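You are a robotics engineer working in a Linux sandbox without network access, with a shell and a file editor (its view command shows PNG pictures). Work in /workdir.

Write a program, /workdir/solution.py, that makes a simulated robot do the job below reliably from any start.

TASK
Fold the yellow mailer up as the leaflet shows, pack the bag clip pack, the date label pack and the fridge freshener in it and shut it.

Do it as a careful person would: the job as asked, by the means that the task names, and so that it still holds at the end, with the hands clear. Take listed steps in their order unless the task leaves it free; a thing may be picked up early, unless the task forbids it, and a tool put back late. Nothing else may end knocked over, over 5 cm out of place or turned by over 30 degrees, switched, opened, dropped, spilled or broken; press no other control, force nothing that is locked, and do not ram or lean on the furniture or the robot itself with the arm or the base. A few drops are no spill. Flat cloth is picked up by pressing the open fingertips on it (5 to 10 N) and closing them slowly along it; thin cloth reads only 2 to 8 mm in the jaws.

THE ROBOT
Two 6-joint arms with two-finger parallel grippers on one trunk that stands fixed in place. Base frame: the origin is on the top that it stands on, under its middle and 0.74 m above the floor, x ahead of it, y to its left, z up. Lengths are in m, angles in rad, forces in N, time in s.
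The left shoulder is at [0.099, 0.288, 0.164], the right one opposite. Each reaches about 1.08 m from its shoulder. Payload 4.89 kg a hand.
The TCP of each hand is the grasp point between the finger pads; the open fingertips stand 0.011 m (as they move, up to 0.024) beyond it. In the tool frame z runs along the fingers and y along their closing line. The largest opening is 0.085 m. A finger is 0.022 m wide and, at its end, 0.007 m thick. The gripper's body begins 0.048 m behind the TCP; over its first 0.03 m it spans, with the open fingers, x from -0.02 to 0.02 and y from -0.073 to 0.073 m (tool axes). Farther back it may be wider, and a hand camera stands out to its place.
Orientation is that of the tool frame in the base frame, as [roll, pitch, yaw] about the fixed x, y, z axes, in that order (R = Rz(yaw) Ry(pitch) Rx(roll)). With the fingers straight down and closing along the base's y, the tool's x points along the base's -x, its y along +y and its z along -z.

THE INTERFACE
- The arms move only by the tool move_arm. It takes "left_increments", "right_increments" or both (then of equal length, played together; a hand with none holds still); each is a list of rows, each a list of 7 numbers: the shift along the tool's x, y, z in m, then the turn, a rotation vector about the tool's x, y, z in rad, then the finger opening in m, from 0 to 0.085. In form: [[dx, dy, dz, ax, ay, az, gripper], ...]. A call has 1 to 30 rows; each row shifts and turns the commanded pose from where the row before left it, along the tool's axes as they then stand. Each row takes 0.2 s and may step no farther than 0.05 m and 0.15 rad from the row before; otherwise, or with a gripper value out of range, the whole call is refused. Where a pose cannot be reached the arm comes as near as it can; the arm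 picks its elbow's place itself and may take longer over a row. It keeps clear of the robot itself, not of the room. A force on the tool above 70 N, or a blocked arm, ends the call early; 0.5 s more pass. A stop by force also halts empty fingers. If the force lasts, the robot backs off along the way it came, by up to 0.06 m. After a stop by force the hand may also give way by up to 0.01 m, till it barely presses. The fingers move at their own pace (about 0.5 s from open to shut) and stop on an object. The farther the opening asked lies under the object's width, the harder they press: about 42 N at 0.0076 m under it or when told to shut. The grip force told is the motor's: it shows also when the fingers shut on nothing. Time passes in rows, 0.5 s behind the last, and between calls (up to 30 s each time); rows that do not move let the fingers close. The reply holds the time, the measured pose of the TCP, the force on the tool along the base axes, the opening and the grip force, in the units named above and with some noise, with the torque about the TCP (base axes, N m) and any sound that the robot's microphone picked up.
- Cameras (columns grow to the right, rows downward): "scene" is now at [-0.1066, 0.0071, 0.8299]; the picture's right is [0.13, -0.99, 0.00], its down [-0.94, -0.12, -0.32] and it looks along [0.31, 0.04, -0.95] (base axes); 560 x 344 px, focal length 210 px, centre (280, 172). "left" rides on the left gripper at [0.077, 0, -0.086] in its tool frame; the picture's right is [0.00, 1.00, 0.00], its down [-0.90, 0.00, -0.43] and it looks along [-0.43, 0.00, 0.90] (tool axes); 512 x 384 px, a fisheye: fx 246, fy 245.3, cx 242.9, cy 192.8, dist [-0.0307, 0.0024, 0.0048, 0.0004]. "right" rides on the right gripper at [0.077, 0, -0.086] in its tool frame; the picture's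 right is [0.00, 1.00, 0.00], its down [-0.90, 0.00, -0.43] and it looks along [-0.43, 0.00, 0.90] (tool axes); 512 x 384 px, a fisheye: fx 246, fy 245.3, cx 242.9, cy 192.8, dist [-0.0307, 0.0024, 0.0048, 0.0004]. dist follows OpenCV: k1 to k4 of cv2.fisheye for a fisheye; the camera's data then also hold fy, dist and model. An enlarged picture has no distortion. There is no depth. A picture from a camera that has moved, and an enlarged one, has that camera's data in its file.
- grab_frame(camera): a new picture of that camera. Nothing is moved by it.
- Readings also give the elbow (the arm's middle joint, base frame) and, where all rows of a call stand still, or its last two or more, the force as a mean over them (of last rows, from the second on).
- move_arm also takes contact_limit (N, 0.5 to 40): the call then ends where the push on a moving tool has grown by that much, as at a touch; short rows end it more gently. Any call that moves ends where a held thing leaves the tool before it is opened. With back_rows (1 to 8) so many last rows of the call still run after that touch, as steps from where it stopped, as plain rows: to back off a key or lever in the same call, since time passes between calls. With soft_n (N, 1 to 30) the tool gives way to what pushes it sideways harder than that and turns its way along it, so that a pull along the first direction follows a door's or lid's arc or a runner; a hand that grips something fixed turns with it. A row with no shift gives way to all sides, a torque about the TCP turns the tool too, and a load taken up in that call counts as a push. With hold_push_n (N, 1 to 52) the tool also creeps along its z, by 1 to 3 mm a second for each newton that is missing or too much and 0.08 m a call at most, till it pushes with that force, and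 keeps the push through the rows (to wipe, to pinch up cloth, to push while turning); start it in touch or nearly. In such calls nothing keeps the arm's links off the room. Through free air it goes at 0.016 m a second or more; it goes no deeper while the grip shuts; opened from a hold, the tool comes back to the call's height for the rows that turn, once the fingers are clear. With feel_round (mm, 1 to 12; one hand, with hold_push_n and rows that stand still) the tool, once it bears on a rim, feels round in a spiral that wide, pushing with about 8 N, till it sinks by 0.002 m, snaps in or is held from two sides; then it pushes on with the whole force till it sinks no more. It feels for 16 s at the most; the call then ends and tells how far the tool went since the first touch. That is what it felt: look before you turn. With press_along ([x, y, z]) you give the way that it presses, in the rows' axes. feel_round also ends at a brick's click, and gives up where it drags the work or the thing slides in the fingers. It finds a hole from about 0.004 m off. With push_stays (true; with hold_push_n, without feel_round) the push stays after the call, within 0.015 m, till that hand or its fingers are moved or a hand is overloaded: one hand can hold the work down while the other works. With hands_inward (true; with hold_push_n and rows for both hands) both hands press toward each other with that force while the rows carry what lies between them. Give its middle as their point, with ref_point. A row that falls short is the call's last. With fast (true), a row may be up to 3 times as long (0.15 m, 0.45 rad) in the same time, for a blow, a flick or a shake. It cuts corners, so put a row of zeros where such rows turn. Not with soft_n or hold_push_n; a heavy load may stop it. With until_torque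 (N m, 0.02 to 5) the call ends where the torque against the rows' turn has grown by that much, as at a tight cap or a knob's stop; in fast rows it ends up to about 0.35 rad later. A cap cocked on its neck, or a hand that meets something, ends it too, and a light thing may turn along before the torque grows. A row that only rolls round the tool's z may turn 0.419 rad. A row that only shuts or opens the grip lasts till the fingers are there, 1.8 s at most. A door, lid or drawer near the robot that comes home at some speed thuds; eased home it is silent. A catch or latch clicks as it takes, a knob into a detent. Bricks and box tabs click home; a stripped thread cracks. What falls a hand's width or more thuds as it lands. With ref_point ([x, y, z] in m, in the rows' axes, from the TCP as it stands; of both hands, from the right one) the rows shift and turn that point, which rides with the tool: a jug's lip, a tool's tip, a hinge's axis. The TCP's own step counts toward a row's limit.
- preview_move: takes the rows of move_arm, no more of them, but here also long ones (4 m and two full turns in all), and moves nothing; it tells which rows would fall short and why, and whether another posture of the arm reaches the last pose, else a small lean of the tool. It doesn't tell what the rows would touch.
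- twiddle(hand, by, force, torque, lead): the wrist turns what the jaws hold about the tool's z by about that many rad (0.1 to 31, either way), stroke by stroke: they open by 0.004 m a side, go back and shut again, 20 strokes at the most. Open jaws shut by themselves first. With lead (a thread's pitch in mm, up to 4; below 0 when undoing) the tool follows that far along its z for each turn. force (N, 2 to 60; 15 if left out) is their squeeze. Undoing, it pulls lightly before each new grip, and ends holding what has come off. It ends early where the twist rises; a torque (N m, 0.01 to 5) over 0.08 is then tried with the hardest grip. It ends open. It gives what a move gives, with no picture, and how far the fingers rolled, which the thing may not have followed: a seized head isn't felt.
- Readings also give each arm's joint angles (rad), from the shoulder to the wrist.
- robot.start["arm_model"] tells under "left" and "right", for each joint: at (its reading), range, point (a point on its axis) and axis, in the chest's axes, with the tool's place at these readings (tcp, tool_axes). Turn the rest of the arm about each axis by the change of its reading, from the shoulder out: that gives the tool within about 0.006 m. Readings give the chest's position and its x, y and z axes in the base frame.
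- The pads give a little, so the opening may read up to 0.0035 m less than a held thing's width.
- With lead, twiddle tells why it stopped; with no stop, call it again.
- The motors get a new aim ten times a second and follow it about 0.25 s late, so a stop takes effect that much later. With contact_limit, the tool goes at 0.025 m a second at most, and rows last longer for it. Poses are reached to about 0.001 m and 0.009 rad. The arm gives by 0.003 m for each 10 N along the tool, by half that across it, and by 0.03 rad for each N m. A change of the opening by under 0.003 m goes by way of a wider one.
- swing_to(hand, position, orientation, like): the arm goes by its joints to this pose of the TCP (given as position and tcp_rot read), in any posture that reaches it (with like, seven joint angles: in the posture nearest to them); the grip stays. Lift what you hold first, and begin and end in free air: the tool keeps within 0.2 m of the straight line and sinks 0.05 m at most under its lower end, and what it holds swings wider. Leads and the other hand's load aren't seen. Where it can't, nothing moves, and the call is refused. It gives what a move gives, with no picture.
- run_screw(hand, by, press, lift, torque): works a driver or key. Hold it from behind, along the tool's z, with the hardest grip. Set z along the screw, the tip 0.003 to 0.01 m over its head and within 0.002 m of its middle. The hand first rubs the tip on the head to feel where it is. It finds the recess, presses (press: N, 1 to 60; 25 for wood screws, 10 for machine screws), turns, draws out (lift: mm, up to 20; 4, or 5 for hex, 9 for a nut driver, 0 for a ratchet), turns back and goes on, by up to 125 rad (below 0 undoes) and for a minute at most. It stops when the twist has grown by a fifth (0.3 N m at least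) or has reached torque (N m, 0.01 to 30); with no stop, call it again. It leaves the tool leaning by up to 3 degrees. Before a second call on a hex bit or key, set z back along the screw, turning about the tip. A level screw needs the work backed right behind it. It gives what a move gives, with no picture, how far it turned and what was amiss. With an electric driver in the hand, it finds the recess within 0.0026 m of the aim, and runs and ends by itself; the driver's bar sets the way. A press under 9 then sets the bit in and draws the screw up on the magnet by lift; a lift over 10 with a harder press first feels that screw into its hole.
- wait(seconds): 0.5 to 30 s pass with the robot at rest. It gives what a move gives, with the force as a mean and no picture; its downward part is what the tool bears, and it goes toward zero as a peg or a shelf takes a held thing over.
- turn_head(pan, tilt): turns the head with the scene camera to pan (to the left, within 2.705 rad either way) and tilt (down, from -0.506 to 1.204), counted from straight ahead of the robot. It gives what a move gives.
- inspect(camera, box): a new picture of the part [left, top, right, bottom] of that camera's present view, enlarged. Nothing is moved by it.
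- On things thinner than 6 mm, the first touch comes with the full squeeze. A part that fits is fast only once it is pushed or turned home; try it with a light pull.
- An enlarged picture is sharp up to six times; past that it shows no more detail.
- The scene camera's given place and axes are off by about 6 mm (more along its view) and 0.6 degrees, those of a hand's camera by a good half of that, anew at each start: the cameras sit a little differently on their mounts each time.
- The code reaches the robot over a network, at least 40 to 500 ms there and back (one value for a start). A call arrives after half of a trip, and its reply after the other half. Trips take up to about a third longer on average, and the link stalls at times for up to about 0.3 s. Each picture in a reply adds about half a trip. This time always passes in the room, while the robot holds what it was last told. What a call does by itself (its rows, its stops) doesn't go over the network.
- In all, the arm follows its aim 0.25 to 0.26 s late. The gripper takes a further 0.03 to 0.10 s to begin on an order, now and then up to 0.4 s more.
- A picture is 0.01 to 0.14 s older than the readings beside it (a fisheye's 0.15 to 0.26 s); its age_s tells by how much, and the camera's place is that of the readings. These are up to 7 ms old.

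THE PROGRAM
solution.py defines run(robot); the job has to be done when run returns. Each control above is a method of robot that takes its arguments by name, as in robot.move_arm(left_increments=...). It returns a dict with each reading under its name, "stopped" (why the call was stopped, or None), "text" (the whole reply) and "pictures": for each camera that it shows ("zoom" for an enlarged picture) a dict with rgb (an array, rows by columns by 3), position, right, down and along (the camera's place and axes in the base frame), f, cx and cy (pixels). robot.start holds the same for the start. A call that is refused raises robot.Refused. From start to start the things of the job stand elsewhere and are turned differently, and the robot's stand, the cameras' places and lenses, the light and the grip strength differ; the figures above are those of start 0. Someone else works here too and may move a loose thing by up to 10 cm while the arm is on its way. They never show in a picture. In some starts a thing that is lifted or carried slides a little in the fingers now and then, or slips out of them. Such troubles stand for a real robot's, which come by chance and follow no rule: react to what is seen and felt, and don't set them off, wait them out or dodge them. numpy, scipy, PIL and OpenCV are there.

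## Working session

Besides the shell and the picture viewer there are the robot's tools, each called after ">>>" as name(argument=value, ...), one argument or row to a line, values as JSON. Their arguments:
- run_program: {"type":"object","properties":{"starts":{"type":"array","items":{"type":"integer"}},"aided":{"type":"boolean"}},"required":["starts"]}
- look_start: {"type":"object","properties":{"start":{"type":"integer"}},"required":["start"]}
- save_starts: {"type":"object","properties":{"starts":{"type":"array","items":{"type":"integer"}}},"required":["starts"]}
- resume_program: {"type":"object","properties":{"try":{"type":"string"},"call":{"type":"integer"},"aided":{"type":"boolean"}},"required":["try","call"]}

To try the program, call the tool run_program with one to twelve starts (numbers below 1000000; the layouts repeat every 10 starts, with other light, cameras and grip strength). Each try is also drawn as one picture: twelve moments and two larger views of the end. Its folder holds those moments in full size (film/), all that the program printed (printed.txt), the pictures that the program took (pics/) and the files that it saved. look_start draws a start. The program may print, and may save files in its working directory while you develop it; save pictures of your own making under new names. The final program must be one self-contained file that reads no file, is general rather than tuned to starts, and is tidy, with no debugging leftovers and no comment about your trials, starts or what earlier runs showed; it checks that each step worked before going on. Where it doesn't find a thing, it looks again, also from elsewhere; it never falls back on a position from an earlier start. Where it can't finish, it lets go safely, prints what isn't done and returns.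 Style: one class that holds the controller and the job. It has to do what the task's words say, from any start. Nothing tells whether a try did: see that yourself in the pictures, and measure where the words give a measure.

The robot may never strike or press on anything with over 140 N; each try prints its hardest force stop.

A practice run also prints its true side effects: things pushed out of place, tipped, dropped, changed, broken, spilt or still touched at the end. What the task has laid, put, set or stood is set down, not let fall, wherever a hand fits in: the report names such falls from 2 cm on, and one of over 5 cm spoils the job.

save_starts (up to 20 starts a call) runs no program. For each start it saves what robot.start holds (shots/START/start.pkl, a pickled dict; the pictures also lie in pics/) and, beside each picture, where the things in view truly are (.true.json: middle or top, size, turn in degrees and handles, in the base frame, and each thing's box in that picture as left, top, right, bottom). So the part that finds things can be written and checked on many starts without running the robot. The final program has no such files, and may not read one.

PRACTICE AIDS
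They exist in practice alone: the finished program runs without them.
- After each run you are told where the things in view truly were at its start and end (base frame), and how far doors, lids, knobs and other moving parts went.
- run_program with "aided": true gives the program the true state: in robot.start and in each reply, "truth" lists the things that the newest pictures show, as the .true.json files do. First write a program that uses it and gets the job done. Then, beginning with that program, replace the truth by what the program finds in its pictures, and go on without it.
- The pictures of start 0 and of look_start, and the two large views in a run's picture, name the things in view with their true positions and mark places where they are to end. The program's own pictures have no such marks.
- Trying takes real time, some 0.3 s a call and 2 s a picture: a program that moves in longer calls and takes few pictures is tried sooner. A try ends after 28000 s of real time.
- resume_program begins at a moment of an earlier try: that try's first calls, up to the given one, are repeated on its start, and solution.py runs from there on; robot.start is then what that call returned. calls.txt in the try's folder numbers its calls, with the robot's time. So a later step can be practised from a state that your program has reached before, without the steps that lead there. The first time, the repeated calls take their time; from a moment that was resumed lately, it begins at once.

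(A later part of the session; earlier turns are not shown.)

View /workdir/pics/all.png

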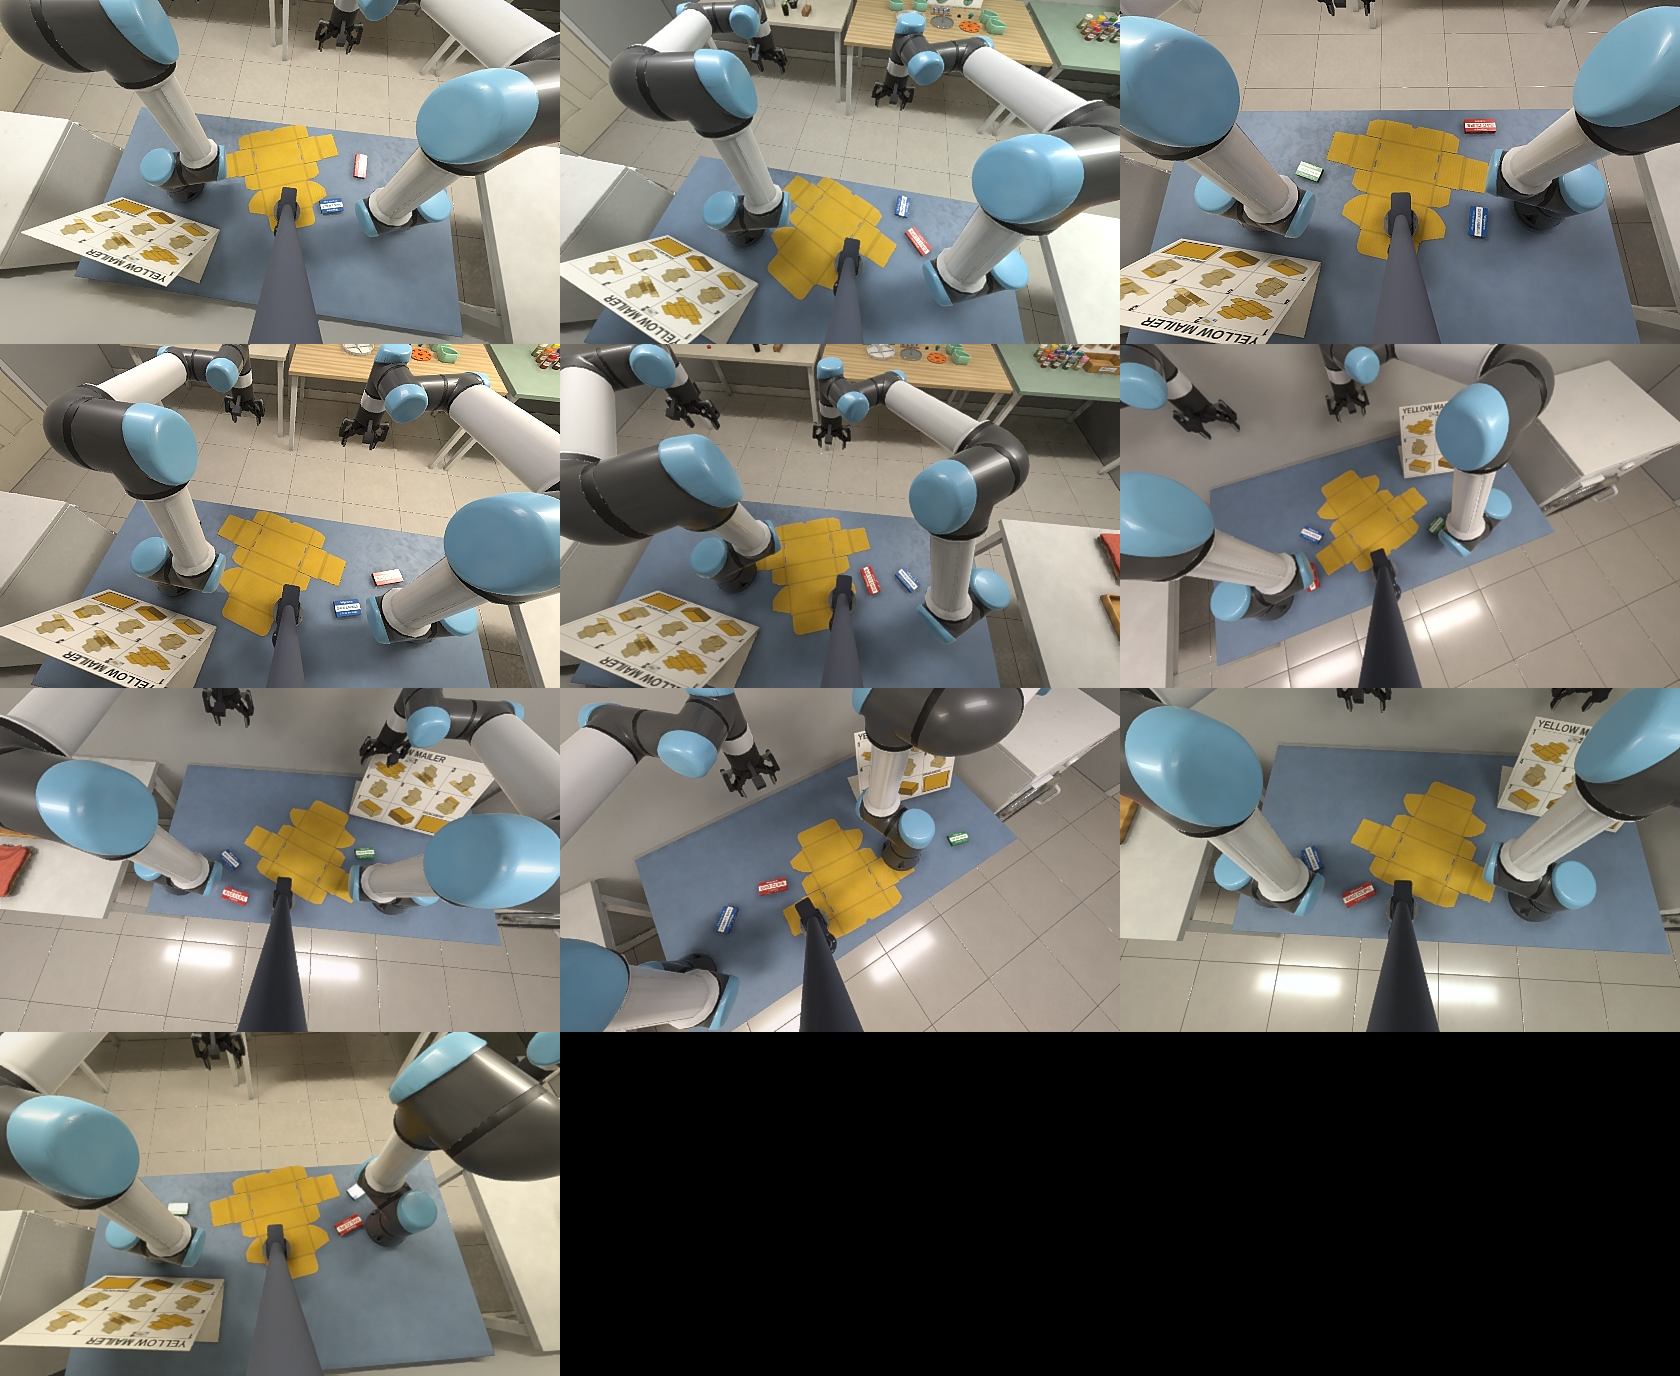

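View /workdir/pics/s0.png

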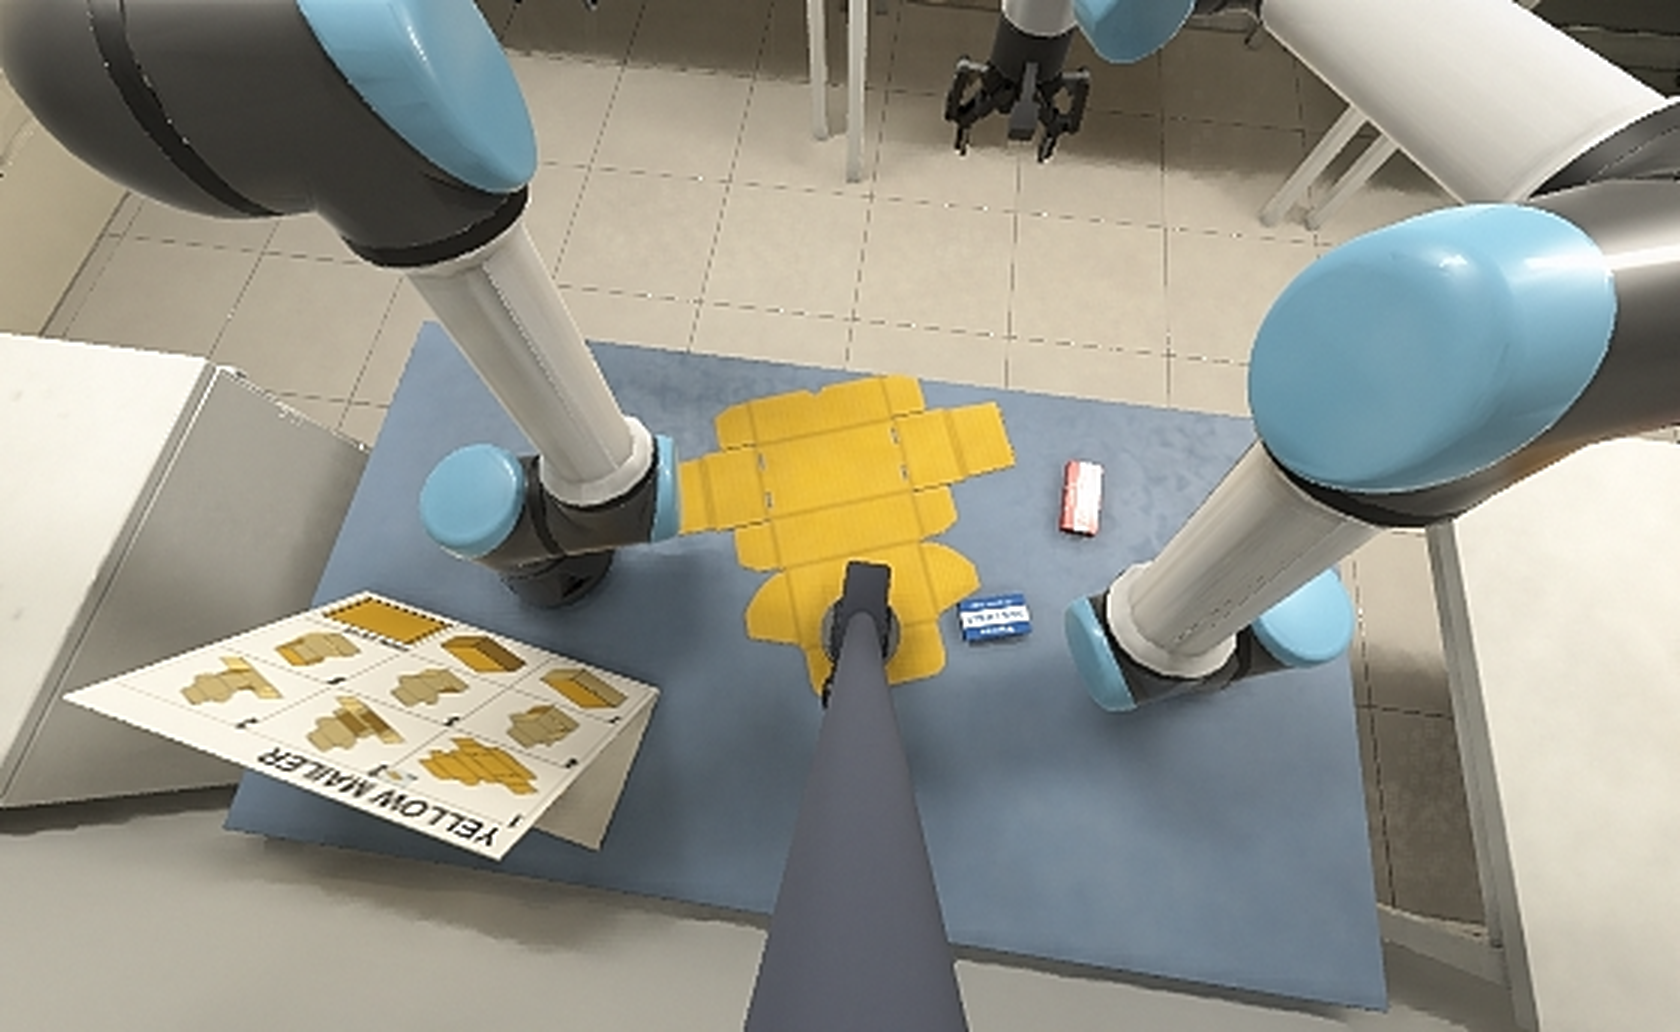

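```bash
cd /workdir; python3 -c "
import json,pickle
for i in range(10):
    s=pickle.load(open(f'shots/{i}/start.pkl','rb'))
    print('==',i,s['left_position'],s['right_position'],s['head pan, tilt'],s['pictures']['scene']['position'],s['pictures']['scene']['f'],s['chest position'], s['arm_model']['left']['point'][0],s['arm_model']['right']['point'][0])
    seen=set()
    for c in ['scene','left','right']:
        for t in json.load(open(f'shots/{i}/pics/000_{c}.true.json'))['things']:
            if t['name'] in seen: continue
            seen.add(t['name'])
            t.pop('box',None)
            if 'pivot' in t: print('   ',t['name'],t['centre'],t['pivot'],t['axis'],t.get('handles'),t['shut_open'])
            else: print('  ',t)
"
```

```text
== 0 [0.6558, 0.4566, 0.3163] [0.5532, -0.0934, 0.2617] [0.131, 1.25] [-0.1066  0.0071  0.8299] 210.5 [-0.0001, -0.0, 0.164] [0.06, 0.42, 0.0] [0.06, -0.42, 0.0]
   {'name': 'yellow mailer', 'centre': [0.229, 0.067, 0.002], 'size': [0.206, 0.113, 0.003], 'yaw': 110.0, 'tilt': 0, 'foot_top_z': [0.0, 0.003]}
   {'name': 'bag clip pack', 'centre': [0.227, -0.279, 0.009], 'size': [0.1, 0.045, 0.018], 'yaw': 176.0, 'tilt': 0, 'foot_top_z': [0.0, 0.018]}
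   {'name': 'yellow mailer inside', 'top': [0.226, 0.066, 0.003], 'size': [0.162, 0.086], 'yaw': 110.0}
   {'name': 'date label pack', 'centre': [0.047, -0.17, 0.008], 'size': [0.085, 0.05, 0.016], 'yaw': 105.0, 'tilt': 0, 'foot_top_z': [0.0, 0.016]}
    yellow mailer left front ear [0.358, -0.019, 0.002] [0.351, 0.005, 0.002] [-0.94, -0.34, 0.0] [[0.361, -0.039, 0.002]] [90.0, 0.0]
    yellow mailer left inner wall [0.304, -0.139, 0.002] [0.292, -0.105, 0.002] [-0.94, -0.34, 0.0] [[0.314, -0.166, 0.002]] [90.0, 0.0]
    yellow mailer left wall top [0.291, -0.102, 0.002] [0.289, -0.099, 0.002] [-0.94, -0.34, 0.0] None [90.0, 0.0]
    yellow mailer left outer wall [0.277, -0.065, 0.002] [0.264, -0.03, 0.002] [-0.94, -0.34, 0.0] None [90.0, 0.0]
    yellow mailer front wall [0.316, 0.099, 0.002] [0.282, 0.086, 0.002] [0.34, -0.94, 0.0] None [90.0, 0.0]
== 1 [0.6558, 0.4492, 0.2762] [0.5583, -0.0553, 0.2584] [0.206, 1.051] [-0.0922  0.0141  0.8422] 212.1 [0.0, -0.0001, 0.1641] [0.06, 0.42, 0.0] [0.06, -0.42, 0.0]
   {'name': 'yellow mailer', 'centre': [0.169, 0.082, 0.002], 'size': [0.206, 0.113, 0.003], 'yaw': 64.0, 'tilt': 0, 'foot_top_z': [0.0, 0.003]}
   {'name': 'bag clip pack', 'centre': [0.133, -0.245, 0.009], 'size': [0.1, 0.045, 0.018], 'yaw': 42.0, 'tilt': 0, 'foot_top_z': [0.0, 0.018]}
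   {'name': 'yellow mailer inside', 'top': [0.165, 0.084, 0.003], 'size': [0.162, 0.086], 'yaw': 64.0}
   {'name': 'date label pack', 'centre': [0.261, -0.181, 0.008], 'size': [0.085, 0.05, 0.016], 'yaw': 174.0, 'tilt': 0, 'foot_top_z': [0.0, 0.016]}
   {'name': 'fridge freshener', 'centre': [0.259, 0.446, 0.009], 'size': [0.075, 0.045, 0.017], 'yaw': -126.0, 'tilt': 0, 'foot_top_z': [0.0, 0.017]}
    yellow mailer front wall [0.253, 0.042, 0.002] [0.22, 0.057, 0.002] [-0.43, -0.9, 0.0] None [90.0, 0.0]
    yellow mailer right front ear [0.306, 0.155, 0.002] [0.297, 0.131, 0.002] [0.9, -0.43, 0.0] [[0.311, 0.174, 0.002]] [90.0, 0.0]
    yellow mailer left front ear [0.198, -0.071, 0.002] [0.21, -0.049, 0.002] [-0.9, 0.43, 0.0] [[0.186, -0.086, 0.002]] [90.0, 0.0]
== 2 [0.5444, 0.1359, 0.2557] [0.5433, -0.418, 0.3124] [-0.01, 1.251] [-1.061e-01 -6.000e-04  8.299e-01] 273.3 [0.0001, 0.0001, 0.1641] [0.06, 0.42, 0.0] [0.06, -0.42, 0.0]
   {'name': 'yellow mailer', 'centre': [0.201, -0.021, 0.002], 'size': [0.206, 0.113, 0.003], 'yaw': 77.0, 'tilt': 0, 'foot_top_z': [0.0, 0.003]}
   {'name': 'bag clip pack', 'centre': [0.32, -0.263, 0.009], 'size': [0.1, 0.045, 0.018], 'yaw': 91.0, 'tilt': 0, 'foot_top_z': [0.0, 0.018]}
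   {'name': 'yellow mailer inside', 'top': [0.197, -0.02, 0.003], 'size': [0.162, 0.086], 'yaw': 77.0}
   {'name': 'date label pack', 'centre': [0.007, -0.228, 0.008], 'size': [0.085, 0.05, 0.016], 'yaw': 171.0, 'tilt': 0, 'foot_top_z': [0.0, 0.016]}
   {'name': 'fridge freshener', 'centre': [0.165, 0.285, 0.009], 'size': [0.075, 0.045, 0.017], 'yaw': -110.0, 'tilt': 0, 'foot_top_z': [0.0, 0.017]}
    yellow mailer right front ear [0.319, 0.08, 0.002] [0.315, 0.055, 0.002] [0.97, -0.23, 0.0] [[0.319, 0.1, 0.002]] [90.0, 0.0]
    yellow mailer right inner wall [0.25, 0.192, 0.002] [0.242, 0.157, 0.002] [0.97, -0.23, 0.0] [[0.257, 0.22, 0.002]] [90.0, 0.0]
    yellow mailer right wall top [0.242, 0.154, 0.002] [0.241, 0.15, 0.002] [0.97, -0.23, 0.0] None [90.0, 0.0]
    yellow mailer front wall [0.292, -0.042, 0.002] [0.256, -0.034, 0.002] [-0.23, -0.97, 0.0] None [90.0, 0.0]
    yellow mailer right outer wall [0.233, 0.115, 0.002] [0.224, 0.079, 0.002] [0.97, -0.23, 0.0] None [90.0, 0.0]
== 3 [0.6313, 0.2702, 0.2515] [0.541, -0.1489, 0.2814] [0.176, 1.061] [-0.0925  0.012   0.8415] 227.4 [-0.0, 0.0001, 0.1641] [0.06, 0.42, 0.0] [0.06, -0.42, 0.0]
   {'name': 'yellow mailer', 'centre': [0.232, 0.069, 0.002], 'size': [0.206, 0.113, 0.003], 'yaw': 76.0, 'tilt': 0, 'foot_top_z': [0.0, 0.003]}
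   {'name': 'bag clip pack', 'centre': [0.182, -0.338, 0.009], 'size': [0.1, 0.045, 0.018], 'yaw': -71.0, 'tilt': 0, 'foot_top_z': [0.0, 0.018]}
   {'name': 'yellow mailer inside', 'top': [0.228, 0.07, 0.003], 'size': [0.162, 0.086], 'yaw': 76.0}
   {'name': 'date label pack', 'centre': [0.053, -0.198, 0.008], 'size': [0.085, 0.05, 0.016], 'yaw': -74.0, 'tilt': 0, 'foot_top_z': [0.0, 0.016]}
   {'name': 'fridge freshener', 'centre': [0.287, 0.451, 0.009], 'size': [0.075, 0.045, 0.017], 'yaw': 50.0, 'tilt': 0, 'foot_top_z': [0.0, 0.017]}
    yellow mailer left front ear [0.291, -0.074, 0.002] [0.299, -0.05, 0.002] [-0.97, 0.24, 0.0] [[0.283, -0.092, 0.002]] [90.0, 0.0]
    yellow mailer right front ear [0.351, 0.169, 0.002] [0.347, 0.144, 0.002] [0.97, -0.24, 0.0] [[0.352, 0.188, 0.002]] [90.0, 0.0]
    yellow mailer front wall [0.322, 0.047, 0.002] [0.287, 0.056, 0.002] [-0.24, -0.97, 0.0] None [90.0, 0.0]
    yellow mailer right inner wall [0.284, 0.282, 0.002] [0.276, 0.247, 0.002] [0.97, -0.24, 0.0] [[0.291, 0.309, 0.002]] [90.0, 0.0]
    yellow mailer right wall top [0.275, 0.244, 0.002] [0.274, 0.24, 0.002] [0.97, -0.24, 0.0] None [90.0, 0.0]
    yellow mailer right outer wall [0.265, 0.205, 0.002] [0.257, 0.169, 0.002] [0.97, -0.24, 0.0] None [90.0, 0.0]
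    yellow mailer left outer wall [0.198, -0.067, 0.002] [0.207, -0.031, 0.002] [-0.97, 0.24, 0.0] None [90.0, 0.0]
== 4 [0.483, 0.5429, 0.3393] [0.5518, 0.1011, 0.2336] [0.113, 1.07] [-0.0925  0.0077  0.8409] 209.7 [-0.0, -0.0, 0.1638] [0.06, 0.42, 0.0] [0.06, -0.42, 0.0]
   {'name': 'yellow mailer', 'centre': [0.188, 0.16, 0.002], 'size': [0.206, 0.113, 0.003], 'yaw': 107.0, 'tilt': 0, 'foot_top_z': [0.0, 0.003]}
   {'name': 'bag clip pack', 'centre': [0.087, -0.101, 0.009], 'size': [0.1, 0.045, 0.018], 'yaw': 25.0, 'tilt': 0, 'foot_top_z': [0.0, 0.018]}
   {'name': 'yellow mailer inside', 'top': [0.184, 0.159, 0.003], 'size': [0.162, 0.086], 'yaw': 107.0}
   {'name': 'date label pack', 'centre': [0.105, -0.245, 0.008], 'size': [0.085, 0.05, 0.016], 'yaw': -137.0, 'tilt': 0, 'foot_top_z': [0.0, 0.016]}
   {'name': 'fridge freshener', 'centre': [0.279, 0.497, 0.009], 'size': [0.075, 0.045, 0.017], 'yaw': 130.0, 'tilt': 0, 'foot_top_z': [0.0, 0.017]}
    yellow mailer left front ear [0.313, 0.068, 0.002] [0.308, 0.093, 0.002] [-0.95, -0.3, 0.0] [[0.315, 0.049, 0.002]] [90.0, 0.0]
    yellow mailer front wall [0.277, 0.188, 0.002] [0.242, 0.177, 0.002] [0.3, -0.95, 0.0] None [90.0, 0.0]
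    yellow mailer left wall top [0.242, -0.011, 0.002] [0.241, -0.008, 0.002] [-0.95, -0.3, 0.0] None [90.0, 0.0]
    yellow mailer left outer wall [0.23, 0.027, 0.002] [0.219, 0.062, 0.002] [-0.95, -0.3, 0.0] None [90.0, 0.0]
    yellow mailer left inner wall [0.254, -0.049, 0.002] [0.243, -0.014, 0.002] [-0.95, -0.3, 0.0] [[0.262, -0.076, 0.002]] [90.0, 0.0]
    yellow mailer right front ear [0.238, 0.307, 0.002] [0.248, 0.284, 0.002] [0.95, 0.3, 0.0] [[0.229, 0.324, 0.002]] [90.0, 0.0]
== 5 [0.581, 0.3495, 0.3019] [0.556, -0.0749, 0.2516] [-0.358, 1.201] [-0.1056 -0.0203  0.8327] 209.4 [0.0, -0.0001, 0.1641] [0.06, 0.42, 0.0] [0.06, -0.42, 0.0]
   {'name': 'yellow mailer', 'centre': [0.193, -0.019, 0.002], 'size': [0.206, 0.113, 0.003], 'yaw': -72.0, 'tilt': 0, 'foot_top_z': [0.0, 0.003]}
   {'name': 'bag clip pack', 'centre': [0.088, 0.272, 0.009], 'size': [0.1, 0.045, 0.018], 'yaw': -177.0, 'tilt': 0, 'foot_top_z': [0.0, 0.018]}
   {'name': 'yellow mailer inside', 'top': [0.197, -0.018, 0.003], 'size': [0.162, 0.086], 'yaw': -72.0}
   {'name': 'date label pack', 'centre': [0.251, 0.233, 0.008], 'size': [0.085, 0.05, 0.016], 'yaw': -133.0, 'tilt': 0, 'foot_top_z': [0.0, 0.016]}
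   {'name': 'fridge freshener', 'centre': [0.109, -0.266, 0.009], 'size': [0.075, 0.045, 0.017], 'yaw': -61.0, 'tilt': 0, 'foot_top_z': [0.0, 0.017]}
    yellow mailer right lid wing [0.405, -0.077, 0.002] [0.395, -0.051, 0.002] [-0.95, -0.3, 0.0] [[0.423, -0.101, 0.002]] [90.0, 0.0]
    yellow mailer tuck flap [0.453, 0.063, 0.002] [0.421, 0.053, 0.002] [0.3, -0.95, 0.0] [[0.477, 0.071, 0.002]] [90.0, 0.0]
    yellow mailer lid [0.369, 0.037, 0.002] [0.317, 0.02, 0.002] [0.3, -0.95, 0.0] None [90.0, 0.0]
    yellow mailer right back ear [0.318, -0.111, 0.002] [0.313, -0.086, 0.002] [-0.95, -0.3, 0.0] [[0.321, -0.13, 0.002]] [90.0, 0.0]
    yellow mailer back wall [0.282, 0.009, 0.002] [0.247, -0.002, 0.002] [0.3, -0.95, 0.0] None [90.0, 0.0]
    yellow mailer left lid wing [0.333, 0.15, 0.002] [0.34, 0.124, 0.002] [0.95, 0.3, 0.0] [[0.334, 0.181, 0.002]] [90.0, 0.0]
    yellow mailer right wall top [0.248, -0.19, 0.002] [0.247, -0.187, 0.002] [-0.95, -0.3, 0.0] None [90.0, 0.0]
    yellow mailer right outer wall [0.236, -0.152, 0.002] [0.225, -0.117, 0.002] [-0.95, -0.3, 0.0] None [90.0, 0.0]
    yellow mailer right inner wall [0.26, -0.228, 0.002] [0.249, -0.194, 0.002] [-0.95, -0.3, 0.0] [[0.268, -0.255, 0.002]] [90.0, 0.0]
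   {'name': 'mailer leaflet', 'centre': [0.427, -0.448, 0.133], 'size': [0.42, 0.193, 0.265], 'yaw': -101.0, 'tilt': 0, 'foot_top_z': [0.0, 0.265]}
    yellow mailer left back ear [0.243, 0.128, 0.002] [0.252, 0.105, 0.002] [0.95, 0.3, 0.0] [[0.233, 0.145, 0.002]] [90.0, 0.0]
== 6 [0.5195, 0.212, 0.3327] [0.4812, -0.2885, 0.2453] [0.089, 1.251] [-0.1064  0.0048  0.8298] 208.2 [0.0, 0.0, 0.1639] [0.06, 0.42, 0.0] [0.06, -0.42, 0.0]
   {'name': 'yellow mailer', 'centre': [0.17, -0.064, 0.002], 'size': [0.206, 0.113, 0.003], 'yaw': -115.0, 'tilt': 0, 'foot_top_z': [0.0, 0.003]}
   {'name': 'bag clip pack', 'centre': [0.002, 0.188, 0.009], 'size': [0.1, 0.045, 0.018], 'yaw': -103.0, 'tilt': 0, 'foot_top_z': [0.0, 0.018]}
   {'name': 'yellow mailer inside', 'top': [0.173, -0.065, 0.003], 'size': [0.162, 0.086], 'yaw': -115.0}
   {'name': 'date label pack', 'centre': [0.151, 0.232, 0.008], 'size': [0.085, 0.05, 0.016], 'yaw': -128.0, 'tilt': 0, 'foot_top_z': [0.0, 0.016]}
   {'name': 'fridge freshener', 'centre': [0.231, -0.327, 0.009], 'size': [0.075, 0.045, 0.017], 'yaw': -81.0, 'tilt': 0, 'foot_top_z': [0.0, 0.017]}
   {'name': 'mailer leaflet', 'centre': [0.469, -0.49, 0.133], 'size': [0.42, 0.193, 0.265], 'yaw': -102.0, 'tilt': 0, 'foot_top_z': [0.0, 0.265]}
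    yellow mailer tuck flap [0.416, -0.179, 0.002] [0.386, -0.165, 0.002] [-0.42, -0.91, 0.0] [[0.439, -0.189, 0.002]] [90.0, 0.0]
    yellow mailer right lid wing [0.286, -0.249, 0.002] [0.296, -0.224, 0.002] [-0.91, 0.42, 0.0] [[0.283, -0.28, 0.002]] [90.0, 0.0]
    yellow mailer lid [0.337, -0.142, 0.002] [0.287, -0.118, 0.002] [-0.42, -0.91, 0.0] None [90.0, 0.0]
    yellow mailer left lid wing [0.387, -0.033, 0.002] [0.374, -0.057, 0.002] [0.91, -0.42, 0.0] [[0.408, -0.012, 0.002]] [90.0, 0.0]
    yellow mailer right back ear [0.2, -0.216, 0.002] [0.212, -0.194, 0.002] [-0.91, 0.42, 0.0] [[0.188, -0.232, 0.002]] [90.0, 0.0]
    yellow mailer back wall [0.254, -0.103, 0.002] [0.221, -0.087, 0.002] [-0.42, -0.91, 0.0] None [90.0, 0.0]
    yellow mailer left back ear [0.305, 0.011, 0.002] [0.297, -0.013, 0.002] [0.91, -0.42, 0.0] [[0.31, 0.03, 0.002]] [90.0, 0.0]
    yellow mailer left inner wall [0.262, 0.135, 0.002] [0.247, 0.102, 0.002] [0.91, -0.42, 0.0] [[0.274, 0.161, 0.002]] [90.0, 0.0]
    yellow mailer left wall top [0.246, 0.099, 0.002] [0.244, 0.096, 0.002] [0.91, -0.42, 0.0] None [90.0, 0.0]
== 7 [0.384, -0.0585, 0.2929] [0.3143, -0.7863, 0.267] [-0.548, 1.201] [-0.1104 -0.0303  0.8328] 228.4 [0.0001, -0.0001, 0.1639] [0.06, 0.42, 0.0] [0.06, -0.42, 0.0]
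   {'name': 'yellow mailer', 'centre': [0.038, -0.175, 0.002], 'size': [0.206, 0.113, 0.003], 'yaw': -93.0, 'tilt': 0, 'foot_top_z': [0.0, 0.003]}
   {'name': 'bag clip pack', 'centre': [0.198, 0.066, 0.009], 'size': [0.1, 0.045, 0.018], 'yaw': -108.0, 'tilt': 0, 'foot_top_z': [0.0, 0.018]}
   {'name': 'yellow mailer inside', 'top': [0.042, -0.175, 0.003], 'size': [0.162, 0.086], 'yaw': -93.0}
   {'name': 'date label pack', 'centre': [0.177, 0.257, 0.008], 'size': [0.085, 0.05, 0.016], 'yaw': 135.0, 'tilt': 0, 'foot_top_z': [0.0, 0.016]}
   {'name': 'fridge freshener', 'centre': [-0.013, -0.657, 0.009], 'size': [0.075, 0.045, 0.017], 'yaw': -106.0, 'tilt': 0, 'foot_top_z': [0.0, 0.017]}
   {'name': 'mailer leaflet', 'centre': [0.343, -0.623, 0.133], 'size': [0.42, 0.193, 0.265], 'yaw': -104.0, 'tilt': 0, 'foot_top_z': [0.0, 0.265]}
    yellow mailer tuck flap [0.309, -0.191, 0.002] [0.276, -0.189, 0.002] [-0.06, -1.0, 0.0] [[0.334, -0.192, 0.002]] [90.0, 0.0]
    yellow mailer left lid wing [0.228, -0.067, 0.002] [0.226, -0.094, 0.002] [1.0, -0.06, 0.0] [[0.24, -0.039, 0.002]] [90.0, 0.0]
    yellow mailer lid [0.222, -0.186, 0.002] [0.167, -0.182, 0.002] [-0.06, -1.0, 0.0] None [90.0, 0.0]
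    yellow mailer left back ear [0.137, -0.055, 0.002] [0.137, -0.081, 0.002] [1.0, -0.06, 0.0] [[0.134, -0.036, 0.002]] [90.0, 0.0]
    yellow mailer back wall [0.131, -0.18, 0.002] [0.094, -0.178, 0.002] [-0.06, -1.0, 0.0] None [90.0, 0.0]
    yellow mailer right lid wing [0.214, -0.305, 0.002] [0.215, -0.277, 0.002] [-1.0, 0.06, 0.0] [[0.223, -0.334, 0.002]] [90.0, 0.0]
    yellow mailer left outer wall [0.046, -0.035, 0.002] [0.044, -0.072, 0.002] [1.0, -0.06, 0.0] None [90.0, 0.0]
    yellow mailer left wall top [0.048, 0.005, 0.002] [0.048, 0.001, 0.002] [1.0, -0.06, 0.0] None [90.0, 0.0]
== 8 [0.5449, 0.1332, 0.2646] [0.5855, -0.4621, 0.2618] [0.051, 1.251] [-0.1062  0.0027  0.8298] 255.9 [0.0001, -0.0001, 0.1641] [0.06, 0.42, 0.0] [0.06, -0.42, 0.0]
   {'name': 'yellow mailer', 'centre': [0.179, -0.065, 0.002], 'size': [0.206, 0.113, 0.003], 'yaw': -111.0, 'tilt': 0, 'foot_top_z': [0.0, 0.003]}
   {'name': 'bag clip pack', 'centre': [0.041, 0.141, 0.009], 'size': [0.1, 0.045, 0.018], 'yaw': -61.0, 'tilt': 0, 'foot_top_z': [0.0, 0.018]}
   {'name': 'yellow mailer inside', 'top': [0.183, -0.067, 0.003], 'size': [0.162, 0.086], 'yaw': -111.0}
   {'name': 'date label pack', 'centre': [0.154, 0.31, 0.008], 'size': [0.085, 0.05, 0.016], 'yaw': -151.0, 'tilt': 0, 'foot_top_z': [0.0, 0.016]}
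   {'name': 'fridge freshener', 'centre': [0.196, -0.426, 0.009], 'size': [0.075, 0.045, 0.017], 'yaw': 176.0, 'tilt': 0, 'foot_top_z': [0.0, 0.017]}
   {'name': 'mailer leaflet', 'centre': [0.444, -0.553, 0.133], 'size': [0.42, 0.193, 0.265], 'yaw': -101.0, 'tilt': 0, 'foot_top_z': [0.0, 0.265]}
    yellow mailer left lid wing [0.394, -0.022, 0.002] [0.383, -0.046, 0.002] [0.93, -0.37, 0.0] [[0.414, 0.001, 0.002]] [90.0, 0.0]
    yellow mailer left back ear [0.31, 0.018, 0.002] [0.303, -0.007, 0.002] [0.93, -0.37, 0.0] [[0.314, 0.037, 0.002]] [90.0, 0.0]
    yellow mailer left inner wall [0.259, 0.139, 0.002] [0.246, 0.105, 0.002] [0.93, -0.37, 0.0] [[0.27, 0.165, 0.002]] [90.0, 0.0]
    yellow mailer left wall top [0.245, 0.102, 0.002] [0.244, 0.099, 0.002] [0.93, -0.37, 0.0] None [90.0, 0.0]
    yellow mailer tuck flap [0.433, -0.165, 0.002] [0.402, -0.153, 0.002] [-0.37, -0.93, 0.0] [[0.456, -0.174, 0.002]] [90.0, 0.0]
    yellow mailer left outer wall [0.23, 0.065, 0.002] [0.217, 0.031, 0.002] [0.93, -0.37, 0.0] None [90.0, 0.0]
    yellow mailer lid [0.351, -0.133, 0.002] [0.3, -0.113, 0.002] [-0.37, -0.93, 0.0] None [90.0, 0.0]
    yellow mailer right lid wing [0.307, -0.243, 0.002] [0.316, -0.218, 0.002] [-0.93, 0.37, 0.0] [[0.306, -0.274, 0.002]] [90.0, 0.0]
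    yellow mailer back wall [0.266, -0.099, 0.002] [0.232, -0.086, 0.002] [-0.37, -0.93, 0.0] None [90.0, 0.0]
== 9 [0.5459, 0.1289, 0.3158] [0.3685, -0.6995, 0.2798] [-0.077, 1.232] [-0.1047 -0.0043  0.8308] 222.3 [-0.0, 0.0, 0.1641] [0.06, 0.42, 0.0] [0.06, -0.42, 0.0]
   {'name': 'yellow mailer', 'centre': [0.202, -0.008, 0.002], 'size': [0.206, 0.113, 0.003], 'yaw': 101.0, 'tilt': 0, 'foot_top_z': [0.0, 0.003]}
   {'name': 'bag clip pack', 'centre': [0.078, -0.279, 0.009], 'size': [0.1, 0.045, 0.018], 'yaw': 113.0, 'tilt': 0, 'foot_top_z': [0.0, 0.018]}
   {'name': 'yellow mailer inside', 'top': [0.198, -0.009, 0.003], 'size': [0.162, 0.086], 'yaw': 101.0}
   {'name': 'date label pack', 'centre': [0.217, -0.343, 0.008], 'size': [0.085, 0.05, 0.016], 'yaw': 121.0, 'tilt': 0, 'foot_top_z': [0.0, 0.016]}
   {'name': 'fridge freshener', 'centre': [0.183, 0.369, 0.009], 'size': [0.075, 0.045, 0.017], 'yaw': 88.0, 'tilt': 0, 'foot_top_z': [0.0, 0.017]}
    yellow mailer right front ear [0.269, 0.132, 0.002] [0.276, 0.107, 0.002] [0.98, 0.18, 0.0] [[0.262, 0.15, 0.002]] [90.0, 0.0]
    yellow mailer front wall [0.293, 0.009, 0.002] [0.258, 0.002, 0.002] [0.18, -0.98, 0.0] None [90.0, 0.0]
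```

```bash
cd /workdir; cat > solution.py <<'E'
import os, time
def run(robot):
    print(os.getcwd(), os.listdir('.'))
    print([m for m in dir(robot) if not m.startswith('_')])
    for b in ([20,190,230,300],[20,190,130,270],[110,190,230,295],[215,115,345,235]):
        t=time.time()
        r=robot.inspect(camera='scene',box=b)
        print(r['text'], {k:(v if k!='rgb' else v.shape) for k,v in r['pictures']['zoom'].items()}, time.time()-t)
    print(robot.start.get('truth'))
E
```

```text
(no output)
```

>>> run_program(
  starts=[0],
  aided=true,
)

```text
start 0: the program ran to its end; ended at 0 s after 4 calls; force stops 0; side effects: none; picture: runs/003_start0/film.png
truly, at the start (base frame, m): yellow mailer middle [0.229, 0.067, 0.002], turned 110.0 degrees; bag clip pack middle [0.227, -0.279, 0.009], turned 176.0 degrees; yellow mailer inside top [0.226, 0.066, 0.003], turned 110.0 degrees; date label pack middle [0.047, -0.17, 0.008], turned 105.0 degrees; yellow mailer left front ear middle [0.358, -0.019, 0.002], turned to -0.0 degrees (shut 90.0, open 0.0); yellow mailer left inner wall middle [0.304, -0.139, 0.002], turned to 0.0 degrees (shut 90.0, open 0.0); yellow mailer left wall top middle [0.291, -0.102, 0.002], turned to 0.0 degrees (shut 90.0, open 0.0); yellow mailer left outer wall middle [0.277, -0.065, 0.002], turned to -0.0 degrees (shut 90.0, open 0.0); yellow mailer front wall middle [0.316, 0.099, 0.002], turned to -0.0 degrees (shut 90.0, open 0.0)
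truly, at the end (base frame, m): yellow mailer middle [0.229, 0.067, 0.002], turned 110.0 degrees; bag clip pack middle [0.227, -0.279, 0.009], turned 176.0 degrees; yellow mailer inside top [0.226, 0.066, 0.003], turned 110.0 degrees; date label pack middle [0.047, -0.17, 0.008], turned 105.0 degrees; yellow mailer left front ear middle [0.358, -0.019, 0.002], turned to -0.0 degrees (shut 90.0, open 0.0); yellow mailer left inner wall middle [0.304, -0.139, 0.002], turned to 0.0 degrees (shut 90.0, open 0.0); yellow mailer left wall top middle [0.291, -0.102, 0.002], turned to 0.0 degrees (shut 90.0, open 0.0); yellow mailer left outer wall middle [0.277, -0.065, 0.002], turned to -0.0 degrees (shut 90.0, open 0.0); yellow mailer front wall middle [0.316, 0.099, 0.002], turned to -0.0 degrees (shut 90.0, open 0.0)
truly, parts that move: yellow mailer left front ear turns from 90 (shut) to 0 (open) degrees: -0 at the start, -0 to -0 on the way, -0 at the end; yellow mailer left inner wall turns from 90 (shut) to 0 (open) degrees: 0 at the start, 0 to 0 on the way, 0 at the end; yellow mailer left wall top turns from 90 (shut) to 0 (open) degrees: 0 at the start, 0 to 0 on the way, 0 at the end; yellow mailer left outer wall turns from 90 (shut) to 0 (open) degrees: -0 at the start, -0 to -0 on the way, -0 at the end; yellow mailer front wall turns from 90 (shut) to 0 (open) degrees: -0 at the start, -0 to -0 on the way, -0 at the end
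'position': array([-0.1066,  0.007 ,  0.8299]), 'right': array([ 0.1309, -0.9914,  0.    ]), 'down': array([-0.9409, -0.1242, -0.315 ]), 'along': array([ 0.3123,  0.0412, -0.9491]), 'f': 905.0, 'cx': 1161.5, 'cy': -77.4, 'age_s': 0.025, 'rgb': (344, 560, 3)} 0.4612267017364502
3.28 times; it has an f, cx and cy of its own {'position': array([-0.1066,  0.007 ,  0.8299]), 'right': array([ 0.1309, -0.9914,  0.    ]), 'down': array([-0.9409, -0.1242, -0.315 ]), 'along': array([ 0.3123,  0.0412, -0.9491]), 'f': 689.5, 'cx': 640.4, 'cy': -59.0, 'age_s': 0.035, 'rgb': (344, 560, 3)} 0.3932759761810303
2.87 times; it has an f, cx and cy of its own {'position': array([-0.1066,  0.007 ,  0.8299]), 'right': array([ 0.1309, -0.9914,  0.    ]), 'down': array([-0.9409, -0.1242, -0.315 ]), 'along': array([ 0.3123,  0.0412, -0.9491]), 'f': 603.3, 'cx': 280.0, 'cy': 163.4, 'age_s': 0.022, 'rgb': (344, 560, 3)} 0.4145238399505615
[{'name': 'yellow mailer', 'centre': [0.229, 0.067, 0.002], 'size': [0.206, 0.113, 0.003], 'yaw': 110.0, 'tilt': 0, 'foot_top_z': [0.0, 0.003]}, {'name': 'bag clip pack', 'centre': [0.227, -0.279, 0.009], 'size': [0.1, 0.045, 0.018], 'yaw': 176.0, 'tilt': 0, 'foot_top_z': [0.0, 0.018]}, {'name': 'yellow mailer inside', 'top': [0.226, 0.066, 0.003], 'size': [0.162, 0.086], 'yaw': 110.0}, {'name': 'date label pack', 'centre': [0.047, -0.17, 0.008], 'size': [0.085, 0.05, 0.016], 'yaw': 105.0, 'tilt': 0, 'foot_top_z': [0.0, 0.016]}, {'name': 'yellow mailer left front ear', 'centre': [0.358, -0.019, 0.002], 'handles': [[0.361, -0.039, 0.002]], 'moves': 'turns', 'axis': [-0.94, -0.34, 0.0], 'pivot': [0.351, 0.005, 0.002], 'now': -0.0, 'shut_open': [90.0, 0.0]}, {'name': 'yellow mailer left inner wall', 'centre': [0.304, -0.139, 0.002], 'handles': [[0.314, -0.166, 0.002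]], 'moves': 'turns', 'axis': [-0.94, -0.34, 0.0], 'pivot': [0.292, -0.105, 0.002], 'now': 0.0, 'shut_open': [90.0, 0.0]}, {'name': 'yellow mailer left wall top', 'centre': [0.291, -0.102, 0.002], 'moves': 'turns', 'axis': [-0.94, -0.34, 0.0], 'pivot': [0.289, -0.099, 0.002], 'now': 0.0, 'shut_open': [90.0, 0.0]}, {'name': 'yellow mailer left outer wall', 'centre': [0.277, -0.065, 0.002], 'moves': 'turns', 'axis': [-0.94, -0.34, 0.0], 'pivot': [0.264, -0.03, 0.002], 'now': -0.0, 'shut_open': [90.0, 0.0]}, {'name': 'yellow mailer front wall', 'centre': [0.316, 0.099, 0.002], 'moves': 'turns', 'axis': [0.34, -0.94, 0.0], 'pivot': [0.282, 0.086, 0.002], 'now': -0.0, 'shut_open': [90.0, 0.0]}]
```

```bash
cd /workdir; ls -R runs/003_start0; cat runs/003_start0/printed.txt | cut -c1-400 | head -5; cat runs/003_start0/calls.txt
```

```text
runs/003_start0:
calls.txt
film
film.png
pics
printed.txt
solution.py

runs/003_start0/film:
00_0s.png
01_0s.png
02_0s.png
03_0s.png
04_0s.png
05_0s.png
06_0s.png
07_0s.png
08_0s.png
09_0s.png
10_0s.png
11_0s.png

runs/003_start0/pics:
000_left.json
000_left.png
000_right.json
000_right.png
000_scene.json
000_scene.png
001_zoom.json
001_zoom.png
002_zoom.json
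002_zoom.png
003_zoom.json
003_zoom.png
004_zoom.json
004_zoom.png
/workdir/runs/003_start0 ['.link', 'solution.py', 'printed.txt', 'pics']
['Refused', 'start']
2.67 times; it has an f, cx and cy of its own {'position': array([-0.1066,  0.0071,  0.8299]), 'right': array([ 0.1309, -0.9914,  0.    ]), 'down': array([-0.9409, -0.1242, -0.315 ]), 'along': array([ 0.3123,  0.0412, -0.9491]), 'f': 561.2, 'cx': 693.3, 'cy': -22.7, 'age_s': 0.028, 'rgb': (344, 560, 3)} 0.5749948024749756
4.30 times; it has an f, cx and cy of its own {'position': array([-0.1066,  0.007 ,  0.8299]), 'right': array([ 0.1309, -0.9914,  0.    ]), 'down': array([-0.9409, -0.1242, -0.315 ]), 'along': array([ 0.3123,  0.0412, -0.9491]), 'f': 905.0, 'cx': 1161.5, 'cy': -77.4, 'age_s': 0.025, 'rgb': (344, 560, 3)} 0.4612267017364502
3.28 times; it has an f, cx and cy of its own {'position': array([-0.1066,  0.007 ,  0.8299]), 'right': array([ 0.1309, -0.9914,  0.    ]), 'down': array([-0.9409, -0.1242, -0.315 ]), 'along': array([ 0.3123,  0.0412, -0.9491]), 'f': 689.5, 'cx': 640.4, 'cy': -59.0, 'age_s': 0.035, 'rgb': (344, 560, 3)} 0.3932759761810303
1 0.1 s inspect
2 0.2 s inspect
3 0.3 s inspect
4 0.4 s inspect
```

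View /workdir/runs/003_start0/film.png

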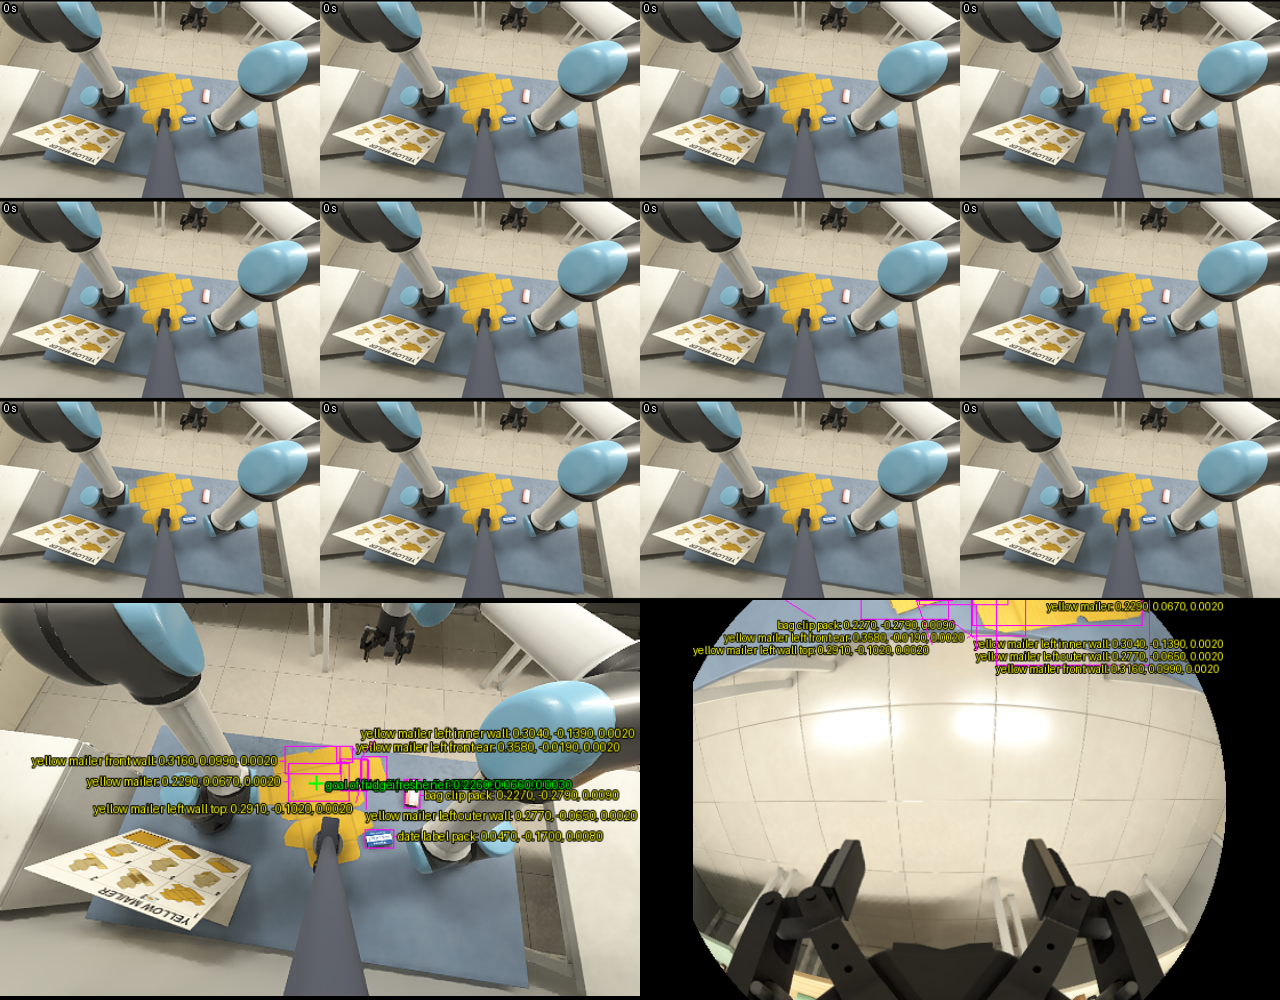

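View /workdir/runs/003_start0/pics/004_zoom.png

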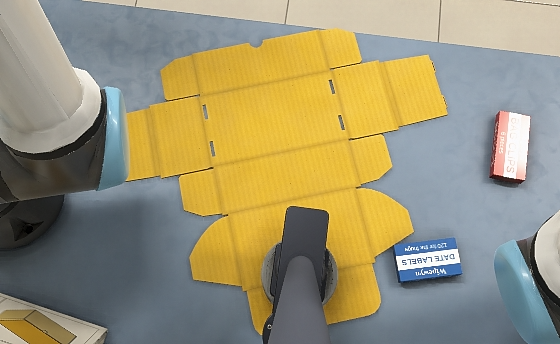

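```bash
mkdir -p /workdir/dev; cd /workdir; cat > dev/base.py <<'E'
import numpy as np, cv2, json, pickle
from scipy.spatial.transform import Rotation as Rot
np.set_printoptions(precision=4, suppress=True, linewidth=200)

def unit(v):
    v=np.asarray(v,float); return v/np.linalg.norm(v)
def frame(z,y):
    z=unit(z); y=np.asarray(y,float); y=unit(y-z*(y@z)); return np.column_stack([np.cross(y,z),y,z])
def frame_zx(z,x):
    z=unit(z); x=np.asarray(x,float); x=unit(x-z*(x@z)); return np.column_stack([x,np.cross(z,x),z])

class Base:
    def __init__(s,robot):
        s.r=robot; s.last=robot.start; s.p={}; s.R={}; s.g={}
        for h in ('left','right'):
            s.sync(h); s.g[h]=min(0.085,s.last[h+'_gripper_width'])
    def meas(s,h):
        return np.array(s.last[h+'_position']),Rot.from_euler('xyz',s.last[h+'_tcp_rot']).as_matrix()
    def sync(s,h):
        s.p[h],s.R[h]=s.meas(h)
    def rows(s,h,ways,step=0.045,turn=0.14):
        p,R,g=s.p[h],s.R[h],s.g[h]; out=[]
        for w in ways:
            p1=p if w[0] is None else np.asarray(w[0],float); R1=R if w[1] is None else w[1]; g1=g if w[2] is None else w[2]
            rv=Rot.from_matrix(R.T@R1).as_rotvec()
            n=max(1,int(np.ceil(max(np.linalg.norm(p1-p)/step,np.linalg.norm(rv)/turn)-1e-9)))
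            d=(p1-p)/n
            for i in range(n):
                out.append([*(R.T@d),*(rv/n),g1]); R=R@Rot.from_rotvec(rv/n).as_matrix()
            p,R,g=p1,R1,g1
        return [[float(x) for x in r] for r in out],(p,R,g)
    def go(s,h,ways,step=0.045,turn=0.14,**k):
        rows,end=s.rows(h,ways,step,turn)
        for i in range(0,len(rows),30):
            s.last=s.r.move_arm(**{h+'_increments':rows[i:i+30]},**k)
            if s.last['stopped']: break
        s.p[h],s.R[h],s.g[h]=end
        p,R=s.meas(h)
        err=np.linalg.norm(p-s.p[h]); 
        print(h,'at',p,'err %.4f'%err,'rot %.3f'%Rot.from_matrix(R.T@s.R[h]).magnitude(),'F',s.last[h+'_wrist_force'],'w',s.last[h+'_gripper_width'],s.last['stopped'],'t',s.last['clock'])
        if s.last['stopped'] or err>0.01: print(s.last['text']); s.sync(h)
        return s.last
    def camlook(s,h,cam,target,xhint):
        a=unit(np.asarray(target)-np.asarray(cam))
        C=frame_zx(a,xhint)
        C0=frame_zx([-0.43,0,0.903],[1,0,0])
        R=C@C0.T
        return np.asarray(cam)-R@np.array([0.077,0,-0.086]),R
E
cat > dev/t1.py <<'E'
def run(robot):
    b=Base(robot)
    r=b.go('right',[((0.40,-0.2,0.25),frame((0,0,-1),(0,1,0)),0.085)])
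    print(r['text']); print(r['pictures'].keys())
    p,R=b.camlook('right',(0.3,-0.1,0.35),(0.15,0.05,0),(-1,0,0))
    print(p,R)
    r=b.go('right',[((0.25,0.0,0.25),None,None)])
    robot.grab_frame(camera='right')
    r=b.go('right',[((0.30,-0.12,0.10),frame_zx((-0.6,0.3,-0.7),(0,0,1)) ,None)]) if 0 else None
    r=b.go('right',[((0.22,0.0,0.06),None,None)])
    robot.grab_frame(camera='right')
    robot.grab_frame(camera='scene')
E
cat dev/base.py dev/t1.py > solution.py
python3 - <<'E'
import cv2,json,numpy as np
ims=[cv2.imread(f'/workdir/runs/003_start0/pics/00{i}_zoom.png') for i in (2,3)]
cv2.imwrite('/workdir/pics/a.png',cv2.resize(cv2.rotate(np.hstack(ims),cv2.ROTATE_180),None,fx=1.5,fy=1.5,interpolation=cv2.INTER_CUBIC))
E
```

```text
(no output)
```

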